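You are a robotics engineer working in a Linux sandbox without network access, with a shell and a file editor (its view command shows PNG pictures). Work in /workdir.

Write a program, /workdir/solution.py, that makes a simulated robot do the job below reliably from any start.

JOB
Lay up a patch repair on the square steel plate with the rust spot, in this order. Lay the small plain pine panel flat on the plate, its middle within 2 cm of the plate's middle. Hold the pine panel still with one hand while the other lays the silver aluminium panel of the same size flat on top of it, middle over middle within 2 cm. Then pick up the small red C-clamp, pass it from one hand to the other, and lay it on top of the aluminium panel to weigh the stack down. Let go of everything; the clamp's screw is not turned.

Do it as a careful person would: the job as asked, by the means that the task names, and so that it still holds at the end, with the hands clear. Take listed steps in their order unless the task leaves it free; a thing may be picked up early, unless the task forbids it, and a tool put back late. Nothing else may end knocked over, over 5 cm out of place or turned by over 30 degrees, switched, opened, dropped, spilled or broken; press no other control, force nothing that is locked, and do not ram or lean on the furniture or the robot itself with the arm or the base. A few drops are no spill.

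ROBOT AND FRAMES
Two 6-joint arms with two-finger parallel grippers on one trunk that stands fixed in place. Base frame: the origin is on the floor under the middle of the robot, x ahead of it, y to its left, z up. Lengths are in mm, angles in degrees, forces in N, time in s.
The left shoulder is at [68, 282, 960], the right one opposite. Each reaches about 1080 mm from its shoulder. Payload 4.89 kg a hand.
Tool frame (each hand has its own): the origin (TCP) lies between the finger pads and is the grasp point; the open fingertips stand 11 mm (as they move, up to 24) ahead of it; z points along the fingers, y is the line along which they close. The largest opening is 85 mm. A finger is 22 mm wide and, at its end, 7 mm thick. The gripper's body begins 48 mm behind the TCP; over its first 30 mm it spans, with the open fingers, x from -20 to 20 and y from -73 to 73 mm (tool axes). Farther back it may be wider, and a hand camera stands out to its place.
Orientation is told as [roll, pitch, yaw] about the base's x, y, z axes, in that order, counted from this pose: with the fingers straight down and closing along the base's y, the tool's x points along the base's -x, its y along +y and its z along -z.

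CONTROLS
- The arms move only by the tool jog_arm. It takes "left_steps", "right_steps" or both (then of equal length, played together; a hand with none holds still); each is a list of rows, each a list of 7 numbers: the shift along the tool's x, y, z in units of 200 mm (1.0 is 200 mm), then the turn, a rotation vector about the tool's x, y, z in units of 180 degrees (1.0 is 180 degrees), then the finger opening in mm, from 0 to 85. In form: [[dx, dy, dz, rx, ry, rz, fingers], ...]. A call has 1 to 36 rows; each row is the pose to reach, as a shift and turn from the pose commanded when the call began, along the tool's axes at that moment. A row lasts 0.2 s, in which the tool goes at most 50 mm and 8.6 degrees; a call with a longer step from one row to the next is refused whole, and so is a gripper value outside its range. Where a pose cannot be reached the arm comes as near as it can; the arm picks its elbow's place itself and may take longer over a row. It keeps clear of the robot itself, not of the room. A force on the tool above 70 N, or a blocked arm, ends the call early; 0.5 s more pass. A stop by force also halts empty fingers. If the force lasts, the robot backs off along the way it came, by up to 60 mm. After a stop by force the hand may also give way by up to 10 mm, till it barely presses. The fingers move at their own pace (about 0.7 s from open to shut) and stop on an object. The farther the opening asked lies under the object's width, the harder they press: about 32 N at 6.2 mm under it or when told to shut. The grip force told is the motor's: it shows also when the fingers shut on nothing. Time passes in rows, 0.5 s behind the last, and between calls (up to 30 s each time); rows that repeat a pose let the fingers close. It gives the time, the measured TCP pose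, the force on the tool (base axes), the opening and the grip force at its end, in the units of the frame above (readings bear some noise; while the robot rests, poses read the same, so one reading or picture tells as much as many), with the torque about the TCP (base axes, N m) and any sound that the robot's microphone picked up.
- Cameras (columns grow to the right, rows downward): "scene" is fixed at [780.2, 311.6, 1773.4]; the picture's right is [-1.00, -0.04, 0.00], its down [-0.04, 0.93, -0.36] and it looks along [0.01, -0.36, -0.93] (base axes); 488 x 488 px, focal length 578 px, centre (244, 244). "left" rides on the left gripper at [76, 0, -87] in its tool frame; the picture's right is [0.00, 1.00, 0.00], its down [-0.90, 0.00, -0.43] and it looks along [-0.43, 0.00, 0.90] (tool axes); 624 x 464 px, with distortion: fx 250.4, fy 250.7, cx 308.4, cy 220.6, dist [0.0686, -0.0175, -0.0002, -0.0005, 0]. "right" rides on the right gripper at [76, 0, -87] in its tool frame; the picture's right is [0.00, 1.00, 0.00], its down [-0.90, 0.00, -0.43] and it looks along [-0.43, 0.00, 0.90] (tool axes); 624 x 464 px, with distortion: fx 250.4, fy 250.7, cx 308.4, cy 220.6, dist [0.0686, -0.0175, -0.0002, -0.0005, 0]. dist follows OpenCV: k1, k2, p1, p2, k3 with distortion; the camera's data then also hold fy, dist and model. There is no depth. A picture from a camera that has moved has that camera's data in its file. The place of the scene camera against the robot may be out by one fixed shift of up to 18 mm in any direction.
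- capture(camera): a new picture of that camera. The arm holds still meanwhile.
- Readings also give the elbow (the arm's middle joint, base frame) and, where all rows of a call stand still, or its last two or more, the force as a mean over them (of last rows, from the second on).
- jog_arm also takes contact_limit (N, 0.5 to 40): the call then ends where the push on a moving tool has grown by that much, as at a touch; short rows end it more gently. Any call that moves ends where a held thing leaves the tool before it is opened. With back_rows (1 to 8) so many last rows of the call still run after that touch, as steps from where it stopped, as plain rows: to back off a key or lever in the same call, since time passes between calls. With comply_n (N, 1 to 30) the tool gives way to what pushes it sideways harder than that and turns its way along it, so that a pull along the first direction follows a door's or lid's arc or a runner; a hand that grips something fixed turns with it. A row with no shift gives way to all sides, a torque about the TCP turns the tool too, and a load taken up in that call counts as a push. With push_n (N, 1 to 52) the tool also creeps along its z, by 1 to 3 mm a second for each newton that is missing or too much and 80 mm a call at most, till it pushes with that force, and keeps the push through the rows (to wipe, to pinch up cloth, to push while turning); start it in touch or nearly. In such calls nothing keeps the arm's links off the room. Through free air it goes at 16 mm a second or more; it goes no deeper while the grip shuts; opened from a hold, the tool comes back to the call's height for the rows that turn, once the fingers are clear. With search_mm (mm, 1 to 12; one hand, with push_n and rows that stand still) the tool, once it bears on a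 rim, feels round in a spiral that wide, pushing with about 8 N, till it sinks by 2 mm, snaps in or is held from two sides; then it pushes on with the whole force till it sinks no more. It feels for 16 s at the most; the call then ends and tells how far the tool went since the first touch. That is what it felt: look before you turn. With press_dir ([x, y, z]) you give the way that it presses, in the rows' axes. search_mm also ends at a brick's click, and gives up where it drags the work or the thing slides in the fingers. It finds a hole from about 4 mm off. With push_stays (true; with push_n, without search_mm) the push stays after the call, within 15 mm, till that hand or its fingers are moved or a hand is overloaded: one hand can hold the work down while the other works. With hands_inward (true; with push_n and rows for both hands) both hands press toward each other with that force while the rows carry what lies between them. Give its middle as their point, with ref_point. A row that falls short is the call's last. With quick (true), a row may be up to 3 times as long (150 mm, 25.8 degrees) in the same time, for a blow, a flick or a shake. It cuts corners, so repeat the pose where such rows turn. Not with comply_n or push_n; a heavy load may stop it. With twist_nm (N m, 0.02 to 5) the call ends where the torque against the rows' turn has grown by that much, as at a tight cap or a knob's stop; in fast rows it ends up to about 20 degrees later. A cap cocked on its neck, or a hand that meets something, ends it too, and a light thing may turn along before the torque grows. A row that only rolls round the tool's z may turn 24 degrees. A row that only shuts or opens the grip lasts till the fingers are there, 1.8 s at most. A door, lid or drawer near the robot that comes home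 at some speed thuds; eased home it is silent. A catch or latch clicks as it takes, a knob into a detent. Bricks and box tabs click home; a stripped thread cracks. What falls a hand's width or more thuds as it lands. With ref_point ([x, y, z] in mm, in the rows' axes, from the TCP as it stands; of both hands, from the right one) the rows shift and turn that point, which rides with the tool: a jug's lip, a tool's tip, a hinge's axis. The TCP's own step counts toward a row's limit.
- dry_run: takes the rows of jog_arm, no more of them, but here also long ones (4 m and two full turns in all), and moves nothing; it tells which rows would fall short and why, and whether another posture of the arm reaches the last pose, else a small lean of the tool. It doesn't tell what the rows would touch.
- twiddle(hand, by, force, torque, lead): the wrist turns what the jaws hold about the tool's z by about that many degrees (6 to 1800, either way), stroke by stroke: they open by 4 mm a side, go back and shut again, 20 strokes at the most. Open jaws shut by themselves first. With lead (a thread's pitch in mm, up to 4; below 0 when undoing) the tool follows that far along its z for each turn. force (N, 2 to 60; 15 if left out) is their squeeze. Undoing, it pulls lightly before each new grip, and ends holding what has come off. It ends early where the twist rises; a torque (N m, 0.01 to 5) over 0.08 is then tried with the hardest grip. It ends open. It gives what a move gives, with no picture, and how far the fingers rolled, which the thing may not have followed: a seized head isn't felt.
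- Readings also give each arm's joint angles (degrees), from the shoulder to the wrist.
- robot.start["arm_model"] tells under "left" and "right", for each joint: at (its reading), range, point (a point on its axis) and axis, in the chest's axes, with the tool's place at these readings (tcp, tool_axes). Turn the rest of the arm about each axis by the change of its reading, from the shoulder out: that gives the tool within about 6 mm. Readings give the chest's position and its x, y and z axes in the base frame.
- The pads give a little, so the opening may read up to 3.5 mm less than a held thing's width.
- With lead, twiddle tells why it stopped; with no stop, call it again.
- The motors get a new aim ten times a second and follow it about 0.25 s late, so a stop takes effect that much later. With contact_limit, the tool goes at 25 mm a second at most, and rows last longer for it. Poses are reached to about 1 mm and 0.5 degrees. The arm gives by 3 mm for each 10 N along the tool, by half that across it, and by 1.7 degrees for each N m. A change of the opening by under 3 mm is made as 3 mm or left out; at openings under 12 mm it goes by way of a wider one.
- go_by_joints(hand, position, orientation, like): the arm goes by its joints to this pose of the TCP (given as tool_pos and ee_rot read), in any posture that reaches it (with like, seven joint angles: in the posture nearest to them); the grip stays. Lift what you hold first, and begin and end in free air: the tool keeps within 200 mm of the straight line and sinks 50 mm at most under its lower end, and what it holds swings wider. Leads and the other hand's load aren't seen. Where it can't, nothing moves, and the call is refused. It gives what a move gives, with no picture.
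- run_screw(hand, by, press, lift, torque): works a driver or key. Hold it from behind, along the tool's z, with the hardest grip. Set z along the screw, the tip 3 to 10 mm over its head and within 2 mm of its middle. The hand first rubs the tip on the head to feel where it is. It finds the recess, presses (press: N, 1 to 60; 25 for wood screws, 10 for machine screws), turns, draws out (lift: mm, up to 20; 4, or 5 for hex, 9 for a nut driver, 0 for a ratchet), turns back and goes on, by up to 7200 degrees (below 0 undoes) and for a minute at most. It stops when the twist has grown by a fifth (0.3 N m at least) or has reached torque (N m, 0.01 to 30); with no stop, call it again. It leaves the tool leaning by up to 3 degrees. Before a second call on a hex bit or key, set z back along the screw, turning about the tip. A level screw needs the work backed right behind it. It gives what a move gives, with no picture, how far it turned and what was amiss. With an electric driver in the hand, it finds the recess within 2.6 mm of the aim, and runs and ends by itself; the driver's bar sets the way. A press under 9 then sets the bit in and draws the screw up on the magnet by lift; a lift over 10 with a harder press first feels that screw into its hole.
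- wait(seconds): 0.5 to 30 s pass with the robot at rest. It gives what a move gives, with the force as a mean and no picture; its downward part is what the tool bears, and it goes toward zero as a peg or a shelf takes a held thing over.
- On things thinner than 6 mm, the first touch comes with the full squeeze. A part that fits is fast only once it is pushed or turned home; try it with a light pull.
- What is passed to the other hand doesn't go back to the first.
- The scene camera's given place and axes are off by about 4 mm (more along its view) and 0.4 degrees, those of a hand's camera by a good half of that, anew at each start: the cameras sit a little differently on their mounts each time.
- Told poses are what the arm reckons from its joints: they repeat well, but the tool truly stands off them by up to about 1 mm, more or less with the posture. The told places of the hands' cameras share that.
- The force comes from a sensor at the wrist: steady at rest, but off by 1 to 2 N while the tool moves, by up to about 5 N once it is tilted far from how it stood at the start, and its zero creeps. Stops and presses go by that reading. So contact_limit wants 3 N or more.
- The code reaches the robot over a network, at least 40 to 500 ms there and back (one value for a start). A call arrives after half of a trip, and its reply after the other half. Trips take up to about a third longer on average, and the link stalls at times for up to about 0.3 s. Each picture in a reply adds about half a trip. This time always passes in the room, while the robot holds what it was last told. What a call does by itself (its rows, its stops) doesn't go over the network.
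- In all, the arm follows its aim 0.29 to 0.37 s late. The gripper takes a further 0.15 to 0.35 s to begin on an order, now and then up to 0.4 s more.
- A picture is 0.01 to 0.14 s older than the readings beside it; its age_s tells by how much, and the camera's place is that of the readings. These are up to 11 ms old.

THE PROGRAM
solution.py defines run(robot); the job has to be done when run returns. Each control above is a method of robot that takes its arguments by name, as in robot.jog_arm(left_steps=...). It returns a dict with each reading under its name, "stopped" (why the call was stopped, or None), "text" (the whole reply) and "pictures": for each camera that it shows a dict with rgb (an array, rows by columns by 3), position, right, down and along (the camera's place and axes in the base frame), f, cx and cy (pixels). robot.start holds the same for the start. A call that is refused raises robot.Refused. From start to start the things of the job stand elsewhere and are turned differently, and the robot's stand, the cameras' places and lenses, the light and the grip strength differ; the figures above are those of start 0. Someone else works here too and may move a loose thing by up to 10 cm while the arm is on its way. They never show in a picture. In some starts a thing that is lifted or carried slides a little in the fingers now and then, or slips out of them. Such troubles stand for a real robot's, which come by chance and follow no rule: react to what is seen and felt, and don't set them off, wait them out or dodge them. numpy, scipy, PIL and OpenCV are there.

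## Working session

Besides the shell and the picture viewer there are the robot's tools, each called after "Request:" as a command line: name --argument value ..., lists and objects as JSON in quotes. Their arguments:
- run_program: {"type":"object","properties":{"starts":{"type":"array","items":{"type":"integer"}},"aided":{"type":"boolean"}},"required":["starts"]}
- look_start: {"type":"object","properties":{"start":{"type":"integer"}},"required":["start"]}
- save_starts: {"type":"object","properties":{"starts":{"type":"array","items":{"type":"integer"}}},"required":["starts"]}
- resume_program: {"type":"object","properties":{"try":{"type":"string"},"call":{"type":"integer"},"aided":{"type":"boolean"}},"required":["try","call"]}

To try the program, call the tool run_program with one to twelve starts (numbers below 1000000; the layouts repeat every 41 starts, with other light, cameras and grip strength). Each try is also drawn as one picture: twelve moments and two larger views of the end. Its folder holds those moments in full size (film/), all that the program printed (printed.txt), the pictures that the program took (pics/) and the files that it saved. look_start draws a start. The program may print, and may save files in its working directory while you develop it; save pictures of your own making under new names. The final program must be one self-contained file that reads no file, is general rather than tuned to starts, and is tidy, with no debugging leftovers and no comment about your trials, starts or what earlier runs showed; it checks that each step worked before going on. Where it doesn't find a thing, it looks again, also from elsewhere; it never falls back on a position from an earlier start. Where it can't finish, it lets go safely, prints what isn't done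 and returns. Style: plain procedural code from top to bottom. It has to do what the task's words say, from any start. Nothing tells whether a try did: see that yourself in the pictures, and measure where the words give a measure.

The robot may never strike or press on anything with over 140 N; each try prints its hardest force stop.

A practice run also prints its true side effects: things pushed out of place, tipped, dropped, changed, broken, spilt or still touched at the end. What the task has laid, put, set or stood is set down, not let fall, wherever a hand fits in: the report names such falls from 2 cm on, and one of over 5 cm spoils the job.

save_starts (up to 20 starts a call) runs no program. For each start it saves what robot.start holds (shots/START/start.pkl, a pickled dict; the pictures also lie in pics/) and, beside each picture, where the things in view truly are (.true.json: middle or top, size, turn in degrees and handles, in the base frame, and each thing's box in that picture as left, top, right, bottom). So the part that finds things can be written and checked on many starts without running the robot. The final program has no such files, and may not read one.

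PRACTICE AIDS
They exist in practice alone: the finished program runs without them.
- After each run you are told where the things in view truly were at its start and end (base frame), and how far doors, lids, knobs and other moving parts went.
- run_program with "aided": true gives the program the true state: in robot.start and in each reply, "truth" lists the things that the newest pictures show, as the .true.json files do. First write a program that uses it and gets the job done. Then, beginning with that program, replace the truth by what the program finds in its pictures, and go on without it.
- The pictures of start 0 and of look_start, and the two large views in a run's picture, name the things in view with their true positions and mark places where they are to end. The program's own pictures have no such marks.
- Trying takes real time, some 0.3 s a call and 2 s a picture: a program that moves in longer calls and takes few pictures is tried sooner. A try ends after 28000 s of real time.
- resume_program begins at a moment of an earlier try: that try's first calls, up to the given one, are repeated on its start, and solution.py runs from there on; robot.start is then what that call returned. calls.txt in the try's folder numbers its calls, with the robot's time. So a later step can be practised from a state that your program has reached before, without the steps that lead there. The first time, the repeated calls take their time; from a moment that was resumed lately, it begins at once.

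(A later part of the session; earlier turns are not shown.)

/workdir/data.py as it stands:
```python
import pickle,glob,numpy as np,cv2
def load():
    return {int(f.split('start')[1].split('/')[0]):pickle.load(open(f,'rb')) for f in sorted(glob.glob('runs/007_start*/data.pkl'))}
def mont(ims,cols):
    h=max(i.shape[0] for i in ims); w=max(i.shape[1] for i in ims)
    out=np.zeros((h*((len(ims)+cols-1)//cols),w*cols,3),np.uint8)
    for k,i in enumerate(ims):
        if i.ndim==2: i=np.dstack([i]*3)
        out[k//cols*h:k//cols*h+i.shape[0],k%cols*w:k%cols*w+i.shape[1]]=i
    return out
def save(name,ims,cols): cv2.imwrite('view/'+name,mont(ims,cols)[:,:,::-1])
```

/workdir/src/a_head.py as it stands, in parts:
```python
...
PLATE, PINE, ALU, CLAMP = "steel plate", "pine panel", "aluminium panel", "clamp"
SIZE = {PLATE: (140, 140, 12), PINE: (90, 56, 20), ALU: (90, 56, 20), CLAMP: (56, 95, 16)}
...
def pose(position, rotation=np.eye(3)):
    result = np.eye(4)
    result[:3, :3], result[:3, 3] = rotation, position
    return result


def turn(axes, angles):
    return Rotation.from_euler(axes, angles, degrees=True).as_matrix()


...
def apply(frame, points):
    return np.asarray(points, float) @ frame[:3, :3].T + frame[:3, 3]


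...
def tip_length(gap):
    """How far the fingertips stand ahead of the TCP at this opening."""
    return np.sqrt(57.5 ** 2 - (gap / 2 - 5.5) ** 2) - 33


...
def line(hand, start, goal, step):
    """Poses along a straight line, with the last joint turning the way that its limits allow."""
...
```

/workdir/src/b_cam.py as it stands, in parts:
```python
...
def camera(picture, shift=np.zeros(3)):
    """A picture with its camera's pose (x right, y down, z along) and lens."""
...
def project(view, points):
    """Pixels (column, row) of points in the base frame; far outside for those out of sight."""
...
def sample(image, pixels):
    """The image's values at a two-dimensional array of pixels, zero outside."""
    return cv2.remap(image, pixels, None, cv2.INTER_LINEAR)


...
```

View /workdir/view/a.png

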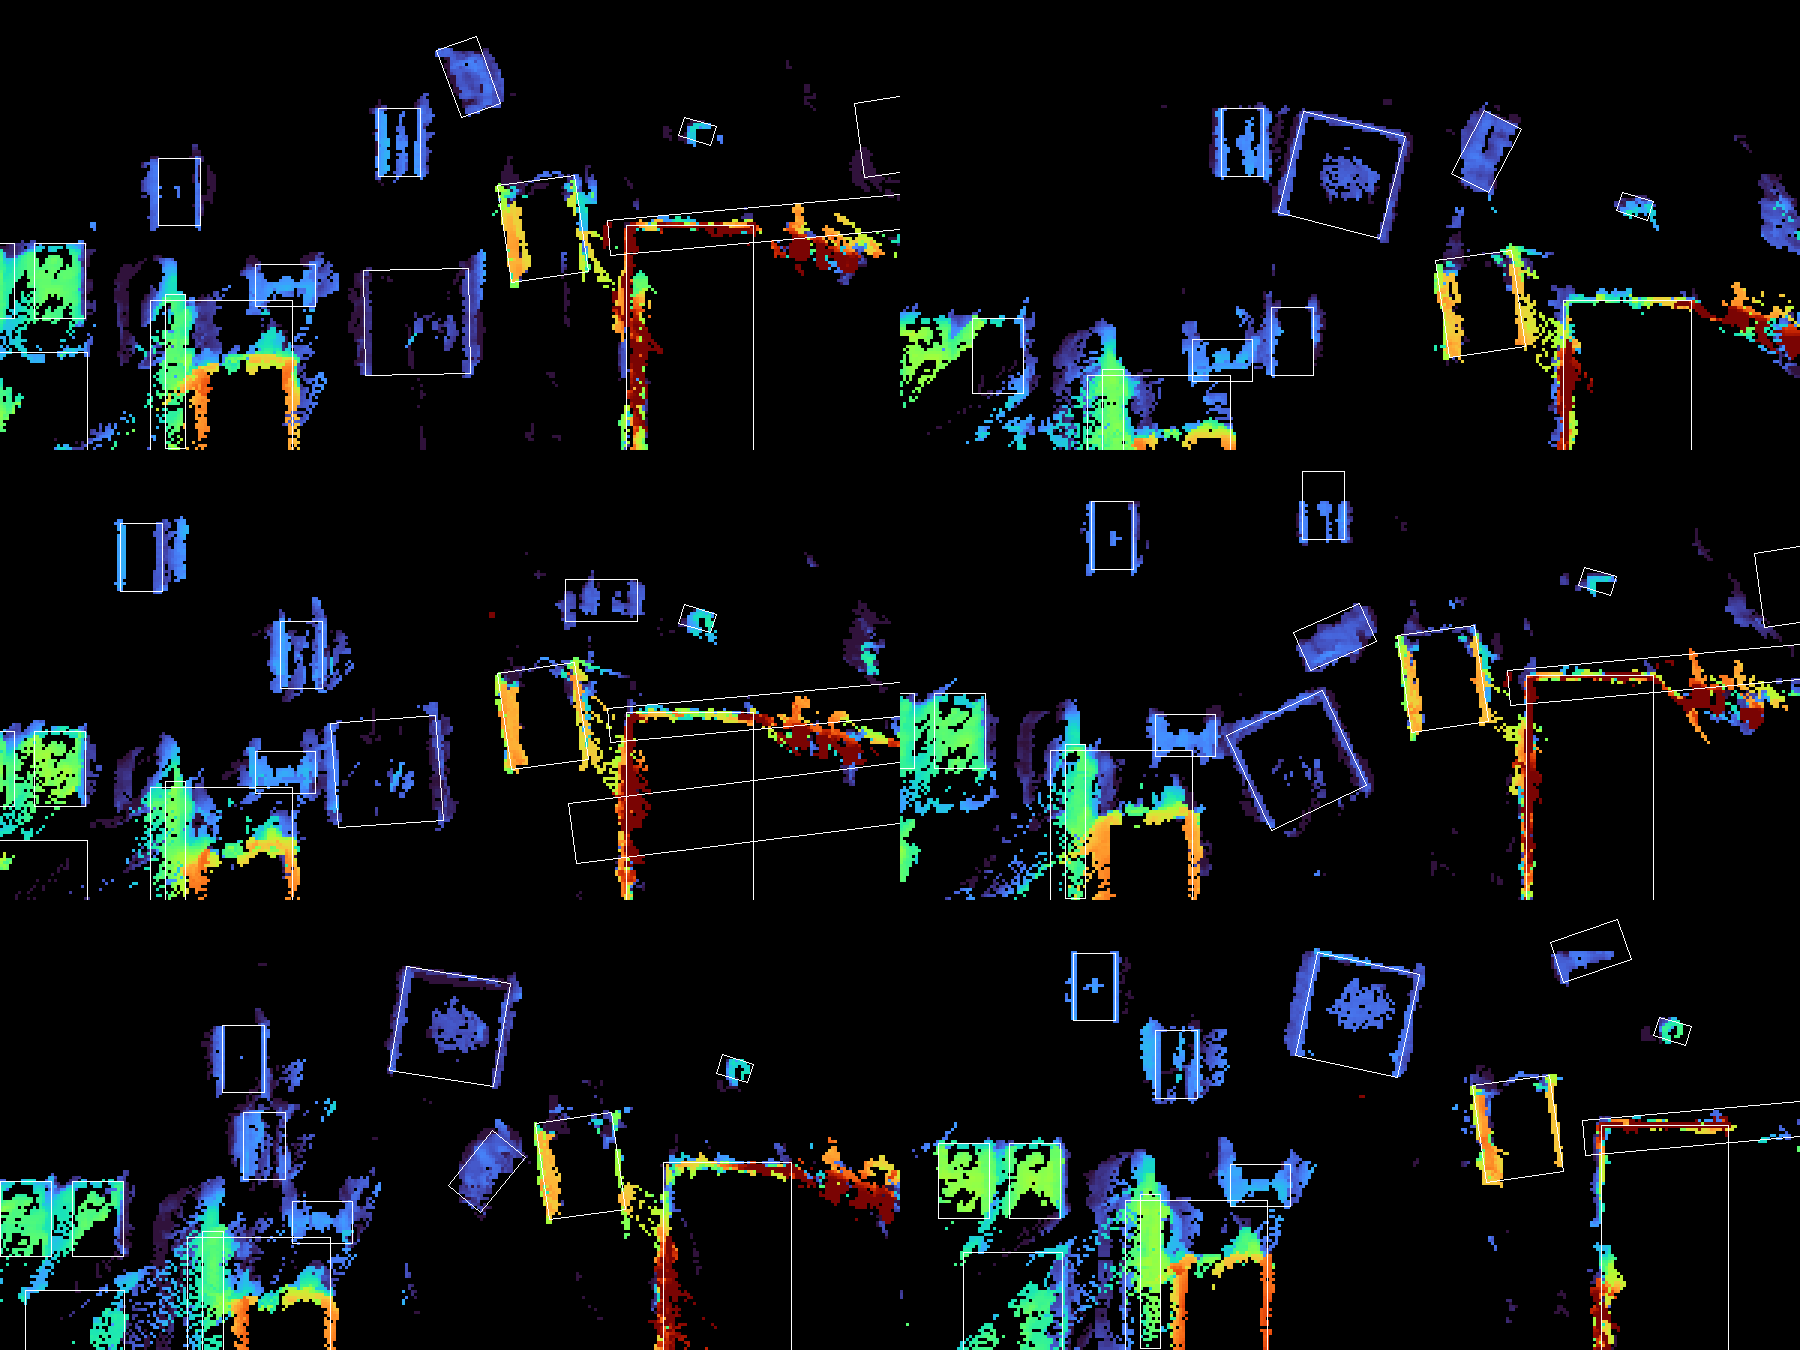

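```bash
cd /workdir && python3 -c "import matplotlib; print(matplotlib.__version__)"; cat > pics.py <<'E'
import pickle,json,numpy as np
from data import *
NAMES={'hitch plate':'steel plate','pine cleat':'pine panel','aluminium spacer':'aluminium panel','C-clamp':'clamp'}
def start_pics():
    for s in range(60):
        d=pickle.load(open(f'shots/{s}/start.pkl','rb')); T={}
        for ss in (s%41,s%41+41):
          for c in ('scene','left','right'):
            try:
                for t in json.load(open(f'shots/{ss}/pics/000_{c}.true.json'))['things']:
                    if t['name'] in NAMES: T[NAMES[t['name']]]=t
            except FileNotFoundError: pass
        yield s,d,T
def run_pics():
    for s,d in load().items():
        T={NAMES[t['name']]:t for t in d['start']['truth'] if t['name'] in NAMES}
        for c in d['caps']: yield s,c,T
E
cat > t_col.py <<'E'
exec(open('src/a_head.py').read()+open('src/b_cam.py').read())
from pics import *
def feat(v):
    l=np.log(cv2.GaussianBlur(v.rgb.astype(np.float32),(0,0),1)+12)
    return np.dstack([l.mean(2),l[...,0]-l[...,1],l[...,1]-l[...,2]])
out=[]
def do(v,T,kind):
    F=feat(v); g=np.stack(np.meshgrid(np.arange(760,960,5),np.arange(-450,450,5),[810]),-1).reshape(1,-1,3)
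    b=sample(F,project(v,g))[0]; b=b[b[:,0]>3.8]; bench=np.median(b,0)
    out.append((kind,'bench',bench,bench))
    for n,t in T.items():
        P={PLATE:[(x,y,6) for x in(-55,55) for y in (-55,0,55)],CLAMP:[(-23.5,y,8) for y in (-10,0,10,20,30)]}.get(n,[(x,y,10) for x in (-30,30) for y in (-15,0,15)])
        if kind==0 and n==CLAMP: continue
        c=sample(F,project(v,apply(pose(t['centre'],turn('z',t['yaw'])),P)[None]))[0]
        if c[:,0].min()>3.8: out.append((kind,n,np.median(c,0),bench))
for s,d,T in start_pics():
    for c in ('scene','left','right'): do(camera(d['pictures'][c]),T,int(c!='scene'))
for s,c,T in run_pics(): do(camera(c['pic']),T,2)
ims=[]
col={'bench':(160,90,0),PINE:(200,200,0),ALU:(0,120,255),PLATE:(0,0,0),CLAMP:(255,0,0)}
for rel in (0,1):
  for kind in (0,1,2):
    im=np.full((500,600,3),255,np.uint8)
    for a in np.arange(-.6,.81,.1):
        cv2.line(im,(int(300+a*500),0),(int(300+a*500),500),(220,220,220) if abs(a)>.01 else (0,0,0)); cv2.line(im,(0,int(250-a*400)),(600,int(250-a*400)),(220,220,220) if abs(a)>.01 else (0,0,0))
    for k,n,c,b in out:
        if k==kind:
            c=c-rel*b; cv2.circle(im,(int(300+min(c[1],.58)*500),int(250-c[2]*400)),3,col[n],-1)
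    ims.append(im)
save('a.png',ims,3)
print(np.percentile([c for k,n,c,b in out if n==CLAMP],[1,10,50,90],axis=0))
E
python3 t_col.py
```

```text
Traceback (most recent call last):
  File "<string>", line 1, in <module>
    import matplotlib; print(matplotlib.__version__)
    ^^^^^^^^^^^^^^^^^
ModuleNotFoundError: No module named 'matplotlib'
numpy/_core/fromnumeric.py:3860: RuntimeWarning: Mean of empty slice.
  return _methods._mean(a, axis=axis, dtype=dtype,
numpy/_core/_methods.py:136: RuntimeWarning: invalid value encountered in divide
  ret = um.true_divide(
Traceback (most recent call last):
  File "/workdir/t_col.py", line 28, in <module>
    c=c-rel*b; cv2.circle(im,(int(300+min(c[1],.58)*500),int(250-c[2]*400)),3,col[n],-1)
                              ~~~^^^^^^^^^^^^^^^^^^^^^^^
ValueError: cannot convert float NaN to integer
```

View /workdir/view/a.png

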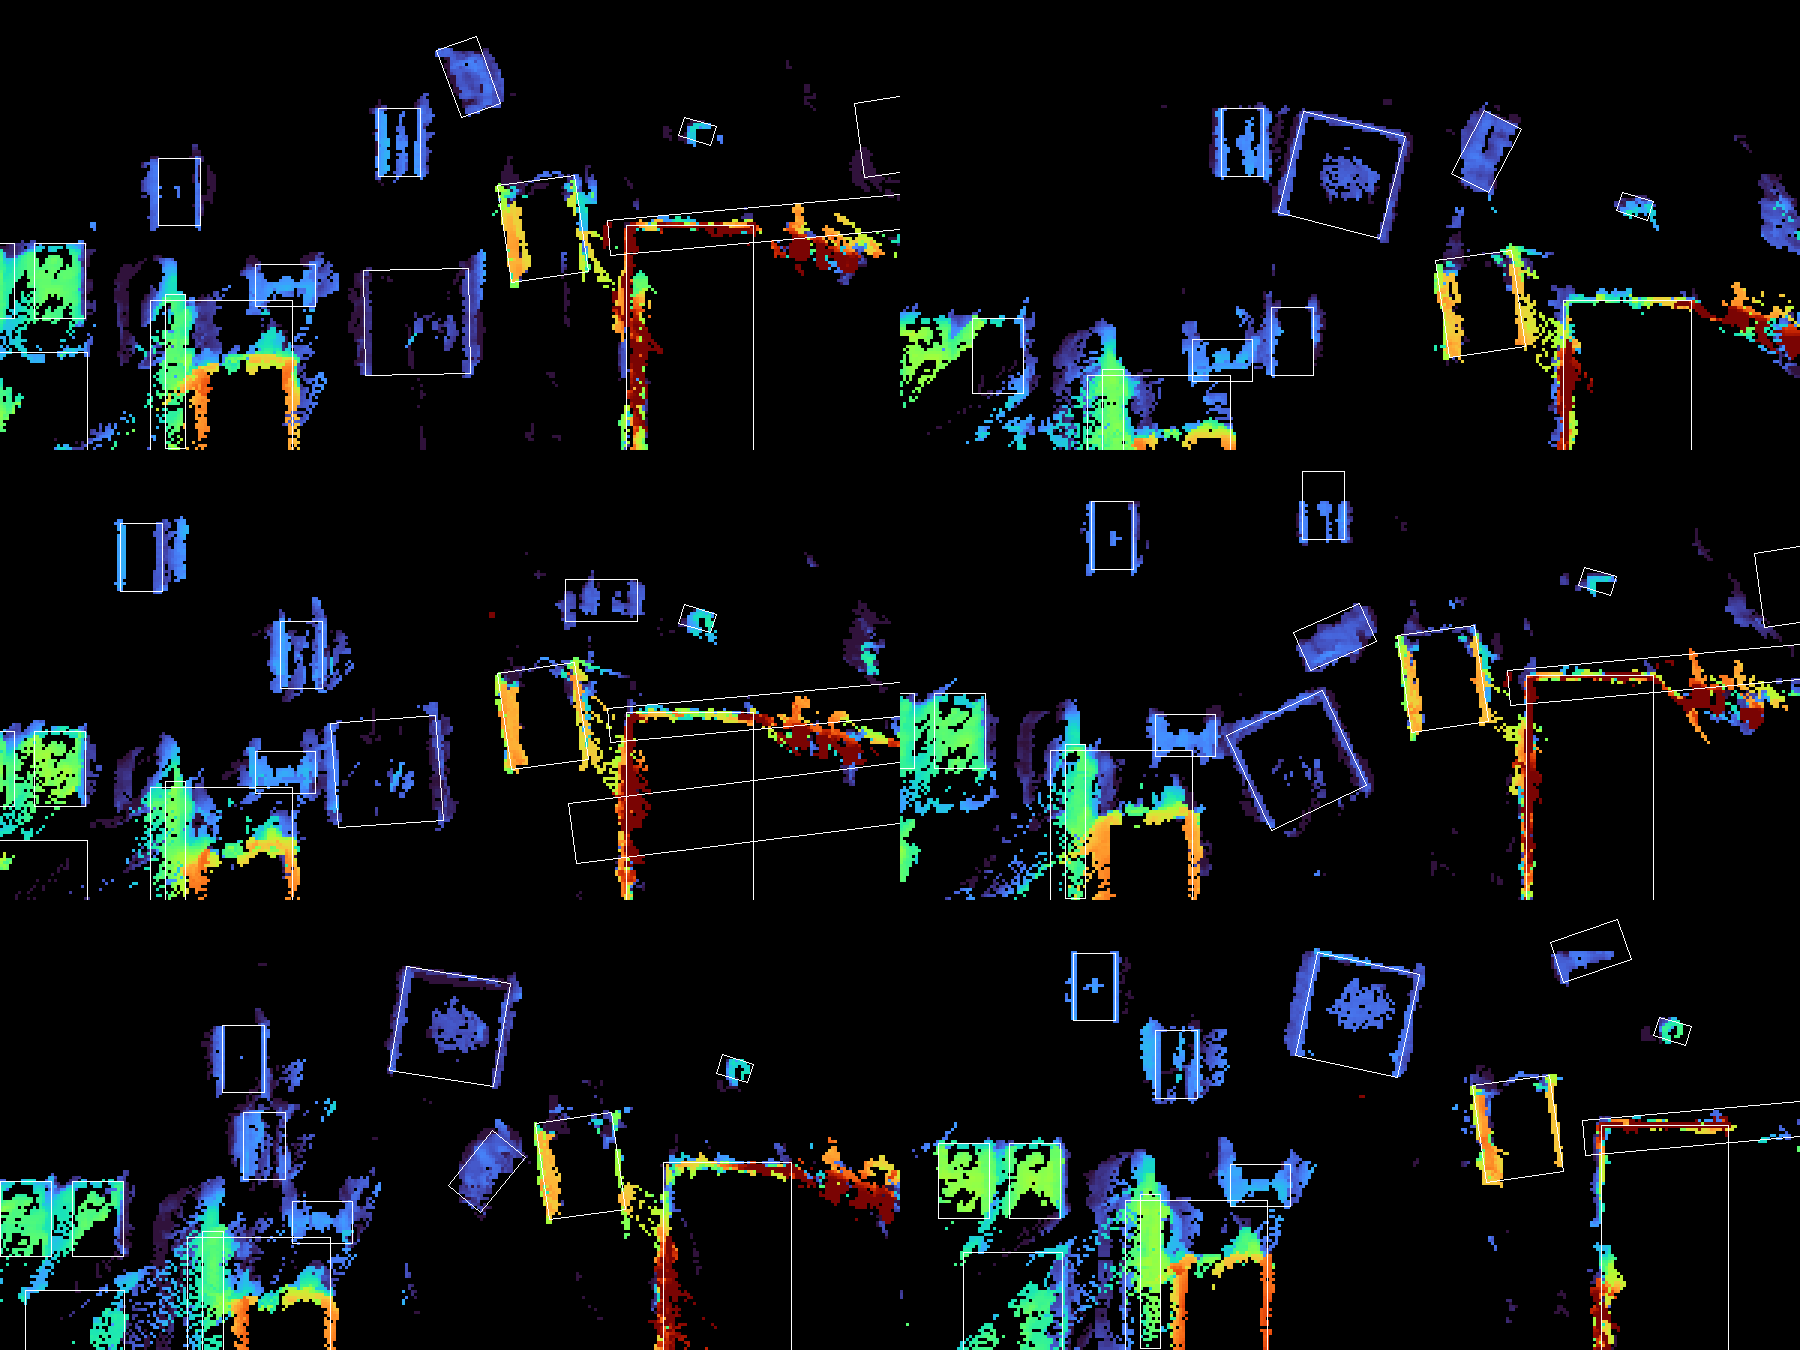

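```bash
cd /workdir && sed -i 's/b=b\[b\[:,0\]>3.8\]; bench=np.median(b,0)/b=b[b[:,0]>3.8]\n    if len(b)<50: return\n    bench=np.median(b,0)/' t_col.py && python3 t_col.py
```

```text
[[ 4.05215720e+00  8.14321996e-02 -7.03149111e-02]
 [ 4.56652374e+00  2.83628958e-01 -4.26725715e-02]
 [ 4.89228511e+00  4.99488130e-01  3.14369588e-03]
 [ 5.10757465e+00  8.06495839e-01  1.01515363e-01]]
```

View /workdir/view/a.png

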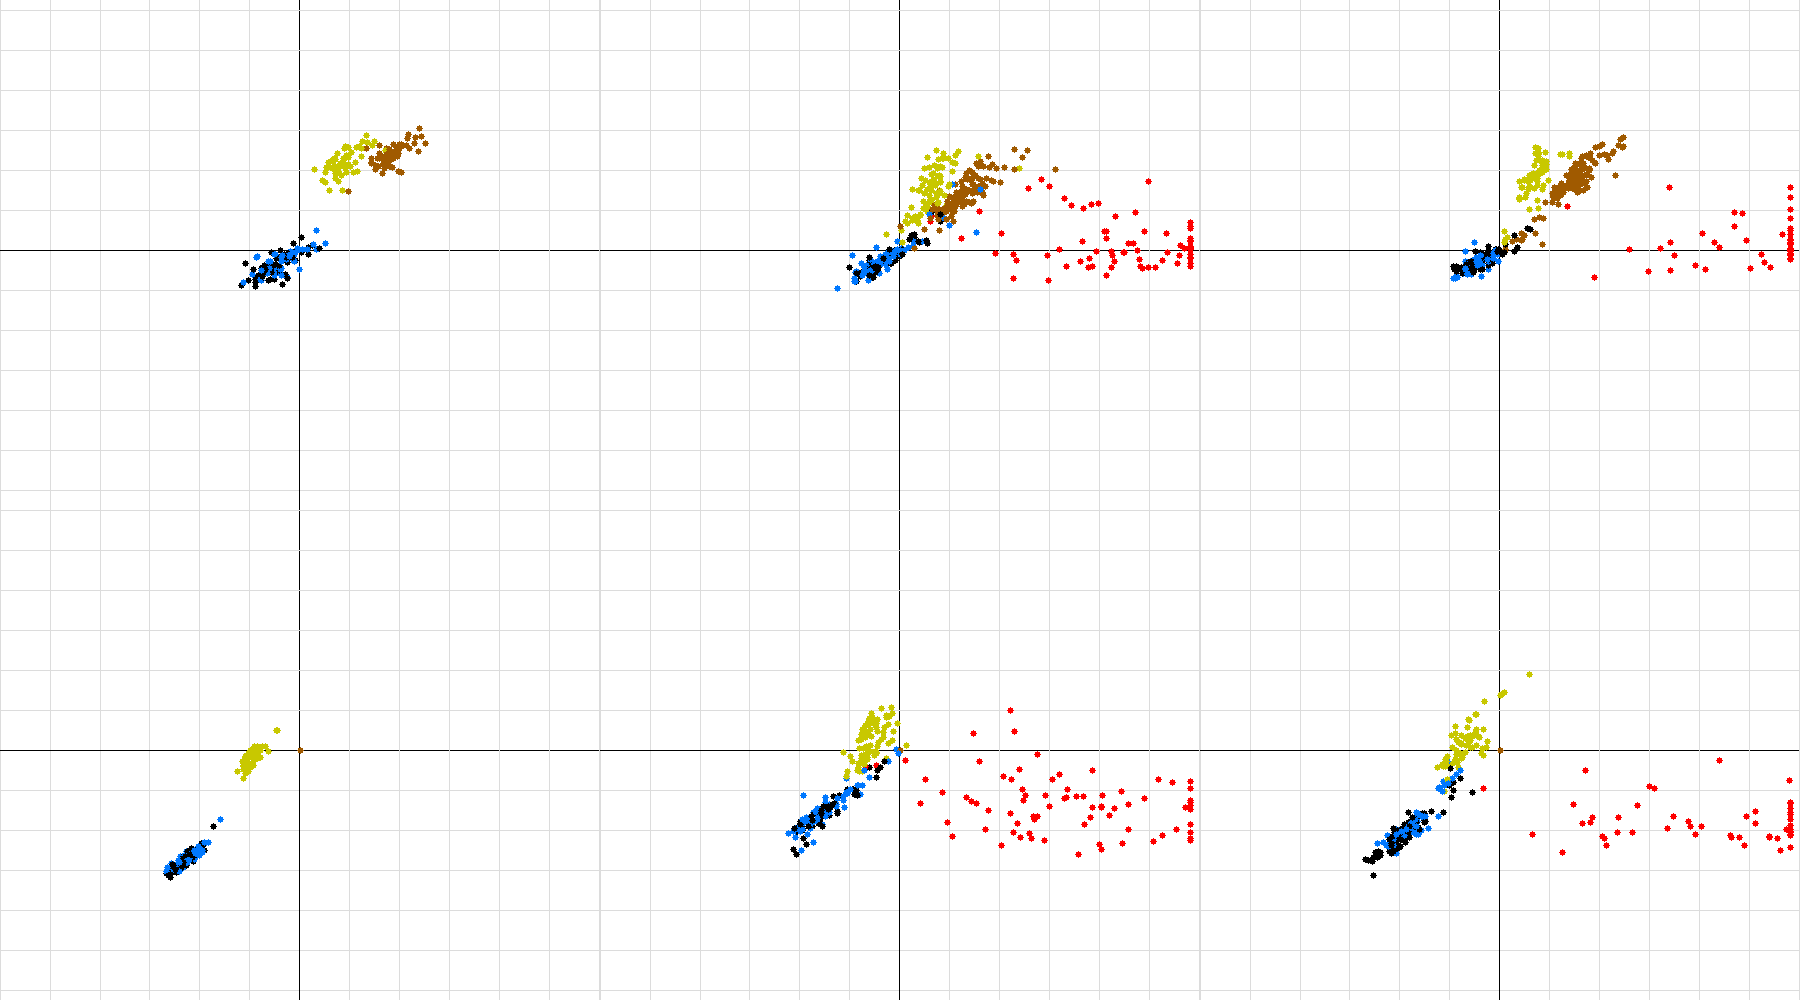

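```bash
cd /workdir && cat > t_zoom.py <<'E'
exec(open('src/a_head.py').read()+open('src/b_cam.py').read())
from pics import *
D=load(); ims=[]
def rect(v,F,z,hx,hy,s):
    g=np.stack(np.meshgrid(np.arange(-hx*s,hx*s)/s,-np.arange(-hy*s,hy*s)/s,[z]),-1)[:,:,0]
    im=cv2.remap(v.rgb,project(v,apply(F,g)),None,cv2.INTER_CUBIC); g=im.copy()
    for a in range(-60,61,10):
        cv2.line(g,(int((a+hx)*s),0),(int((a+hx)*s),999),(0,255,0)); cv2.line(g,(0,int((a+hy)*s)),(999,int((a+hy)*s)),(0,255,0))
    return cv2.addWeighted(im,.75,g,.25,0)
for s,c,T in run_pics():
    if s in (0,12,50) and ('hover' in c['tag'] or 'look C' in c['tag']):
        n=NAMES[c['tag'].split(' ',1)[1]]; t=T[n]
        ims.append(rect(camera(c['pic']),pose(t['centre'],turn('z',t['yaw'])),SIZE[n][2]/2,55,55,5))
save('a.png',ims,3)
ims=[]
for s in (0,12,50,38):
  for k in (4,7):
    c=D[s]['caps'][k]; v=camera(c['pic']); im=cv2.resize(v.rgb[235:375,150:470],None,fx=3,fy=3,interpolation=cv2.INTER_CUBIC); im=(255*(im/255)**.6).astype(np.uint8)
    w=c['gap']/2; t=tip_length(c['gap'])
    for j in (-1,1):
        for q in ([(11,w,t),(11,w+7,t),(11,w+7,t-37),(11,w,t-37)],[(11,w,t),(-11,w,t),(-11,w,t-37),(11,w,t-37)]):
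            p=(project(v,apply(c['tool'],np.array(q)*[1,j,1]))-[150,235]+.5)*3-.5
            cv2.polylines(im,[np.round(p*16).astype(int)],True,(0,255,0),1,cv2.LINE_AA,4)
    ims.append(im)
save('b.png',ims,2)
E
python3 t_zoom.py
```

```text
(no output)
```

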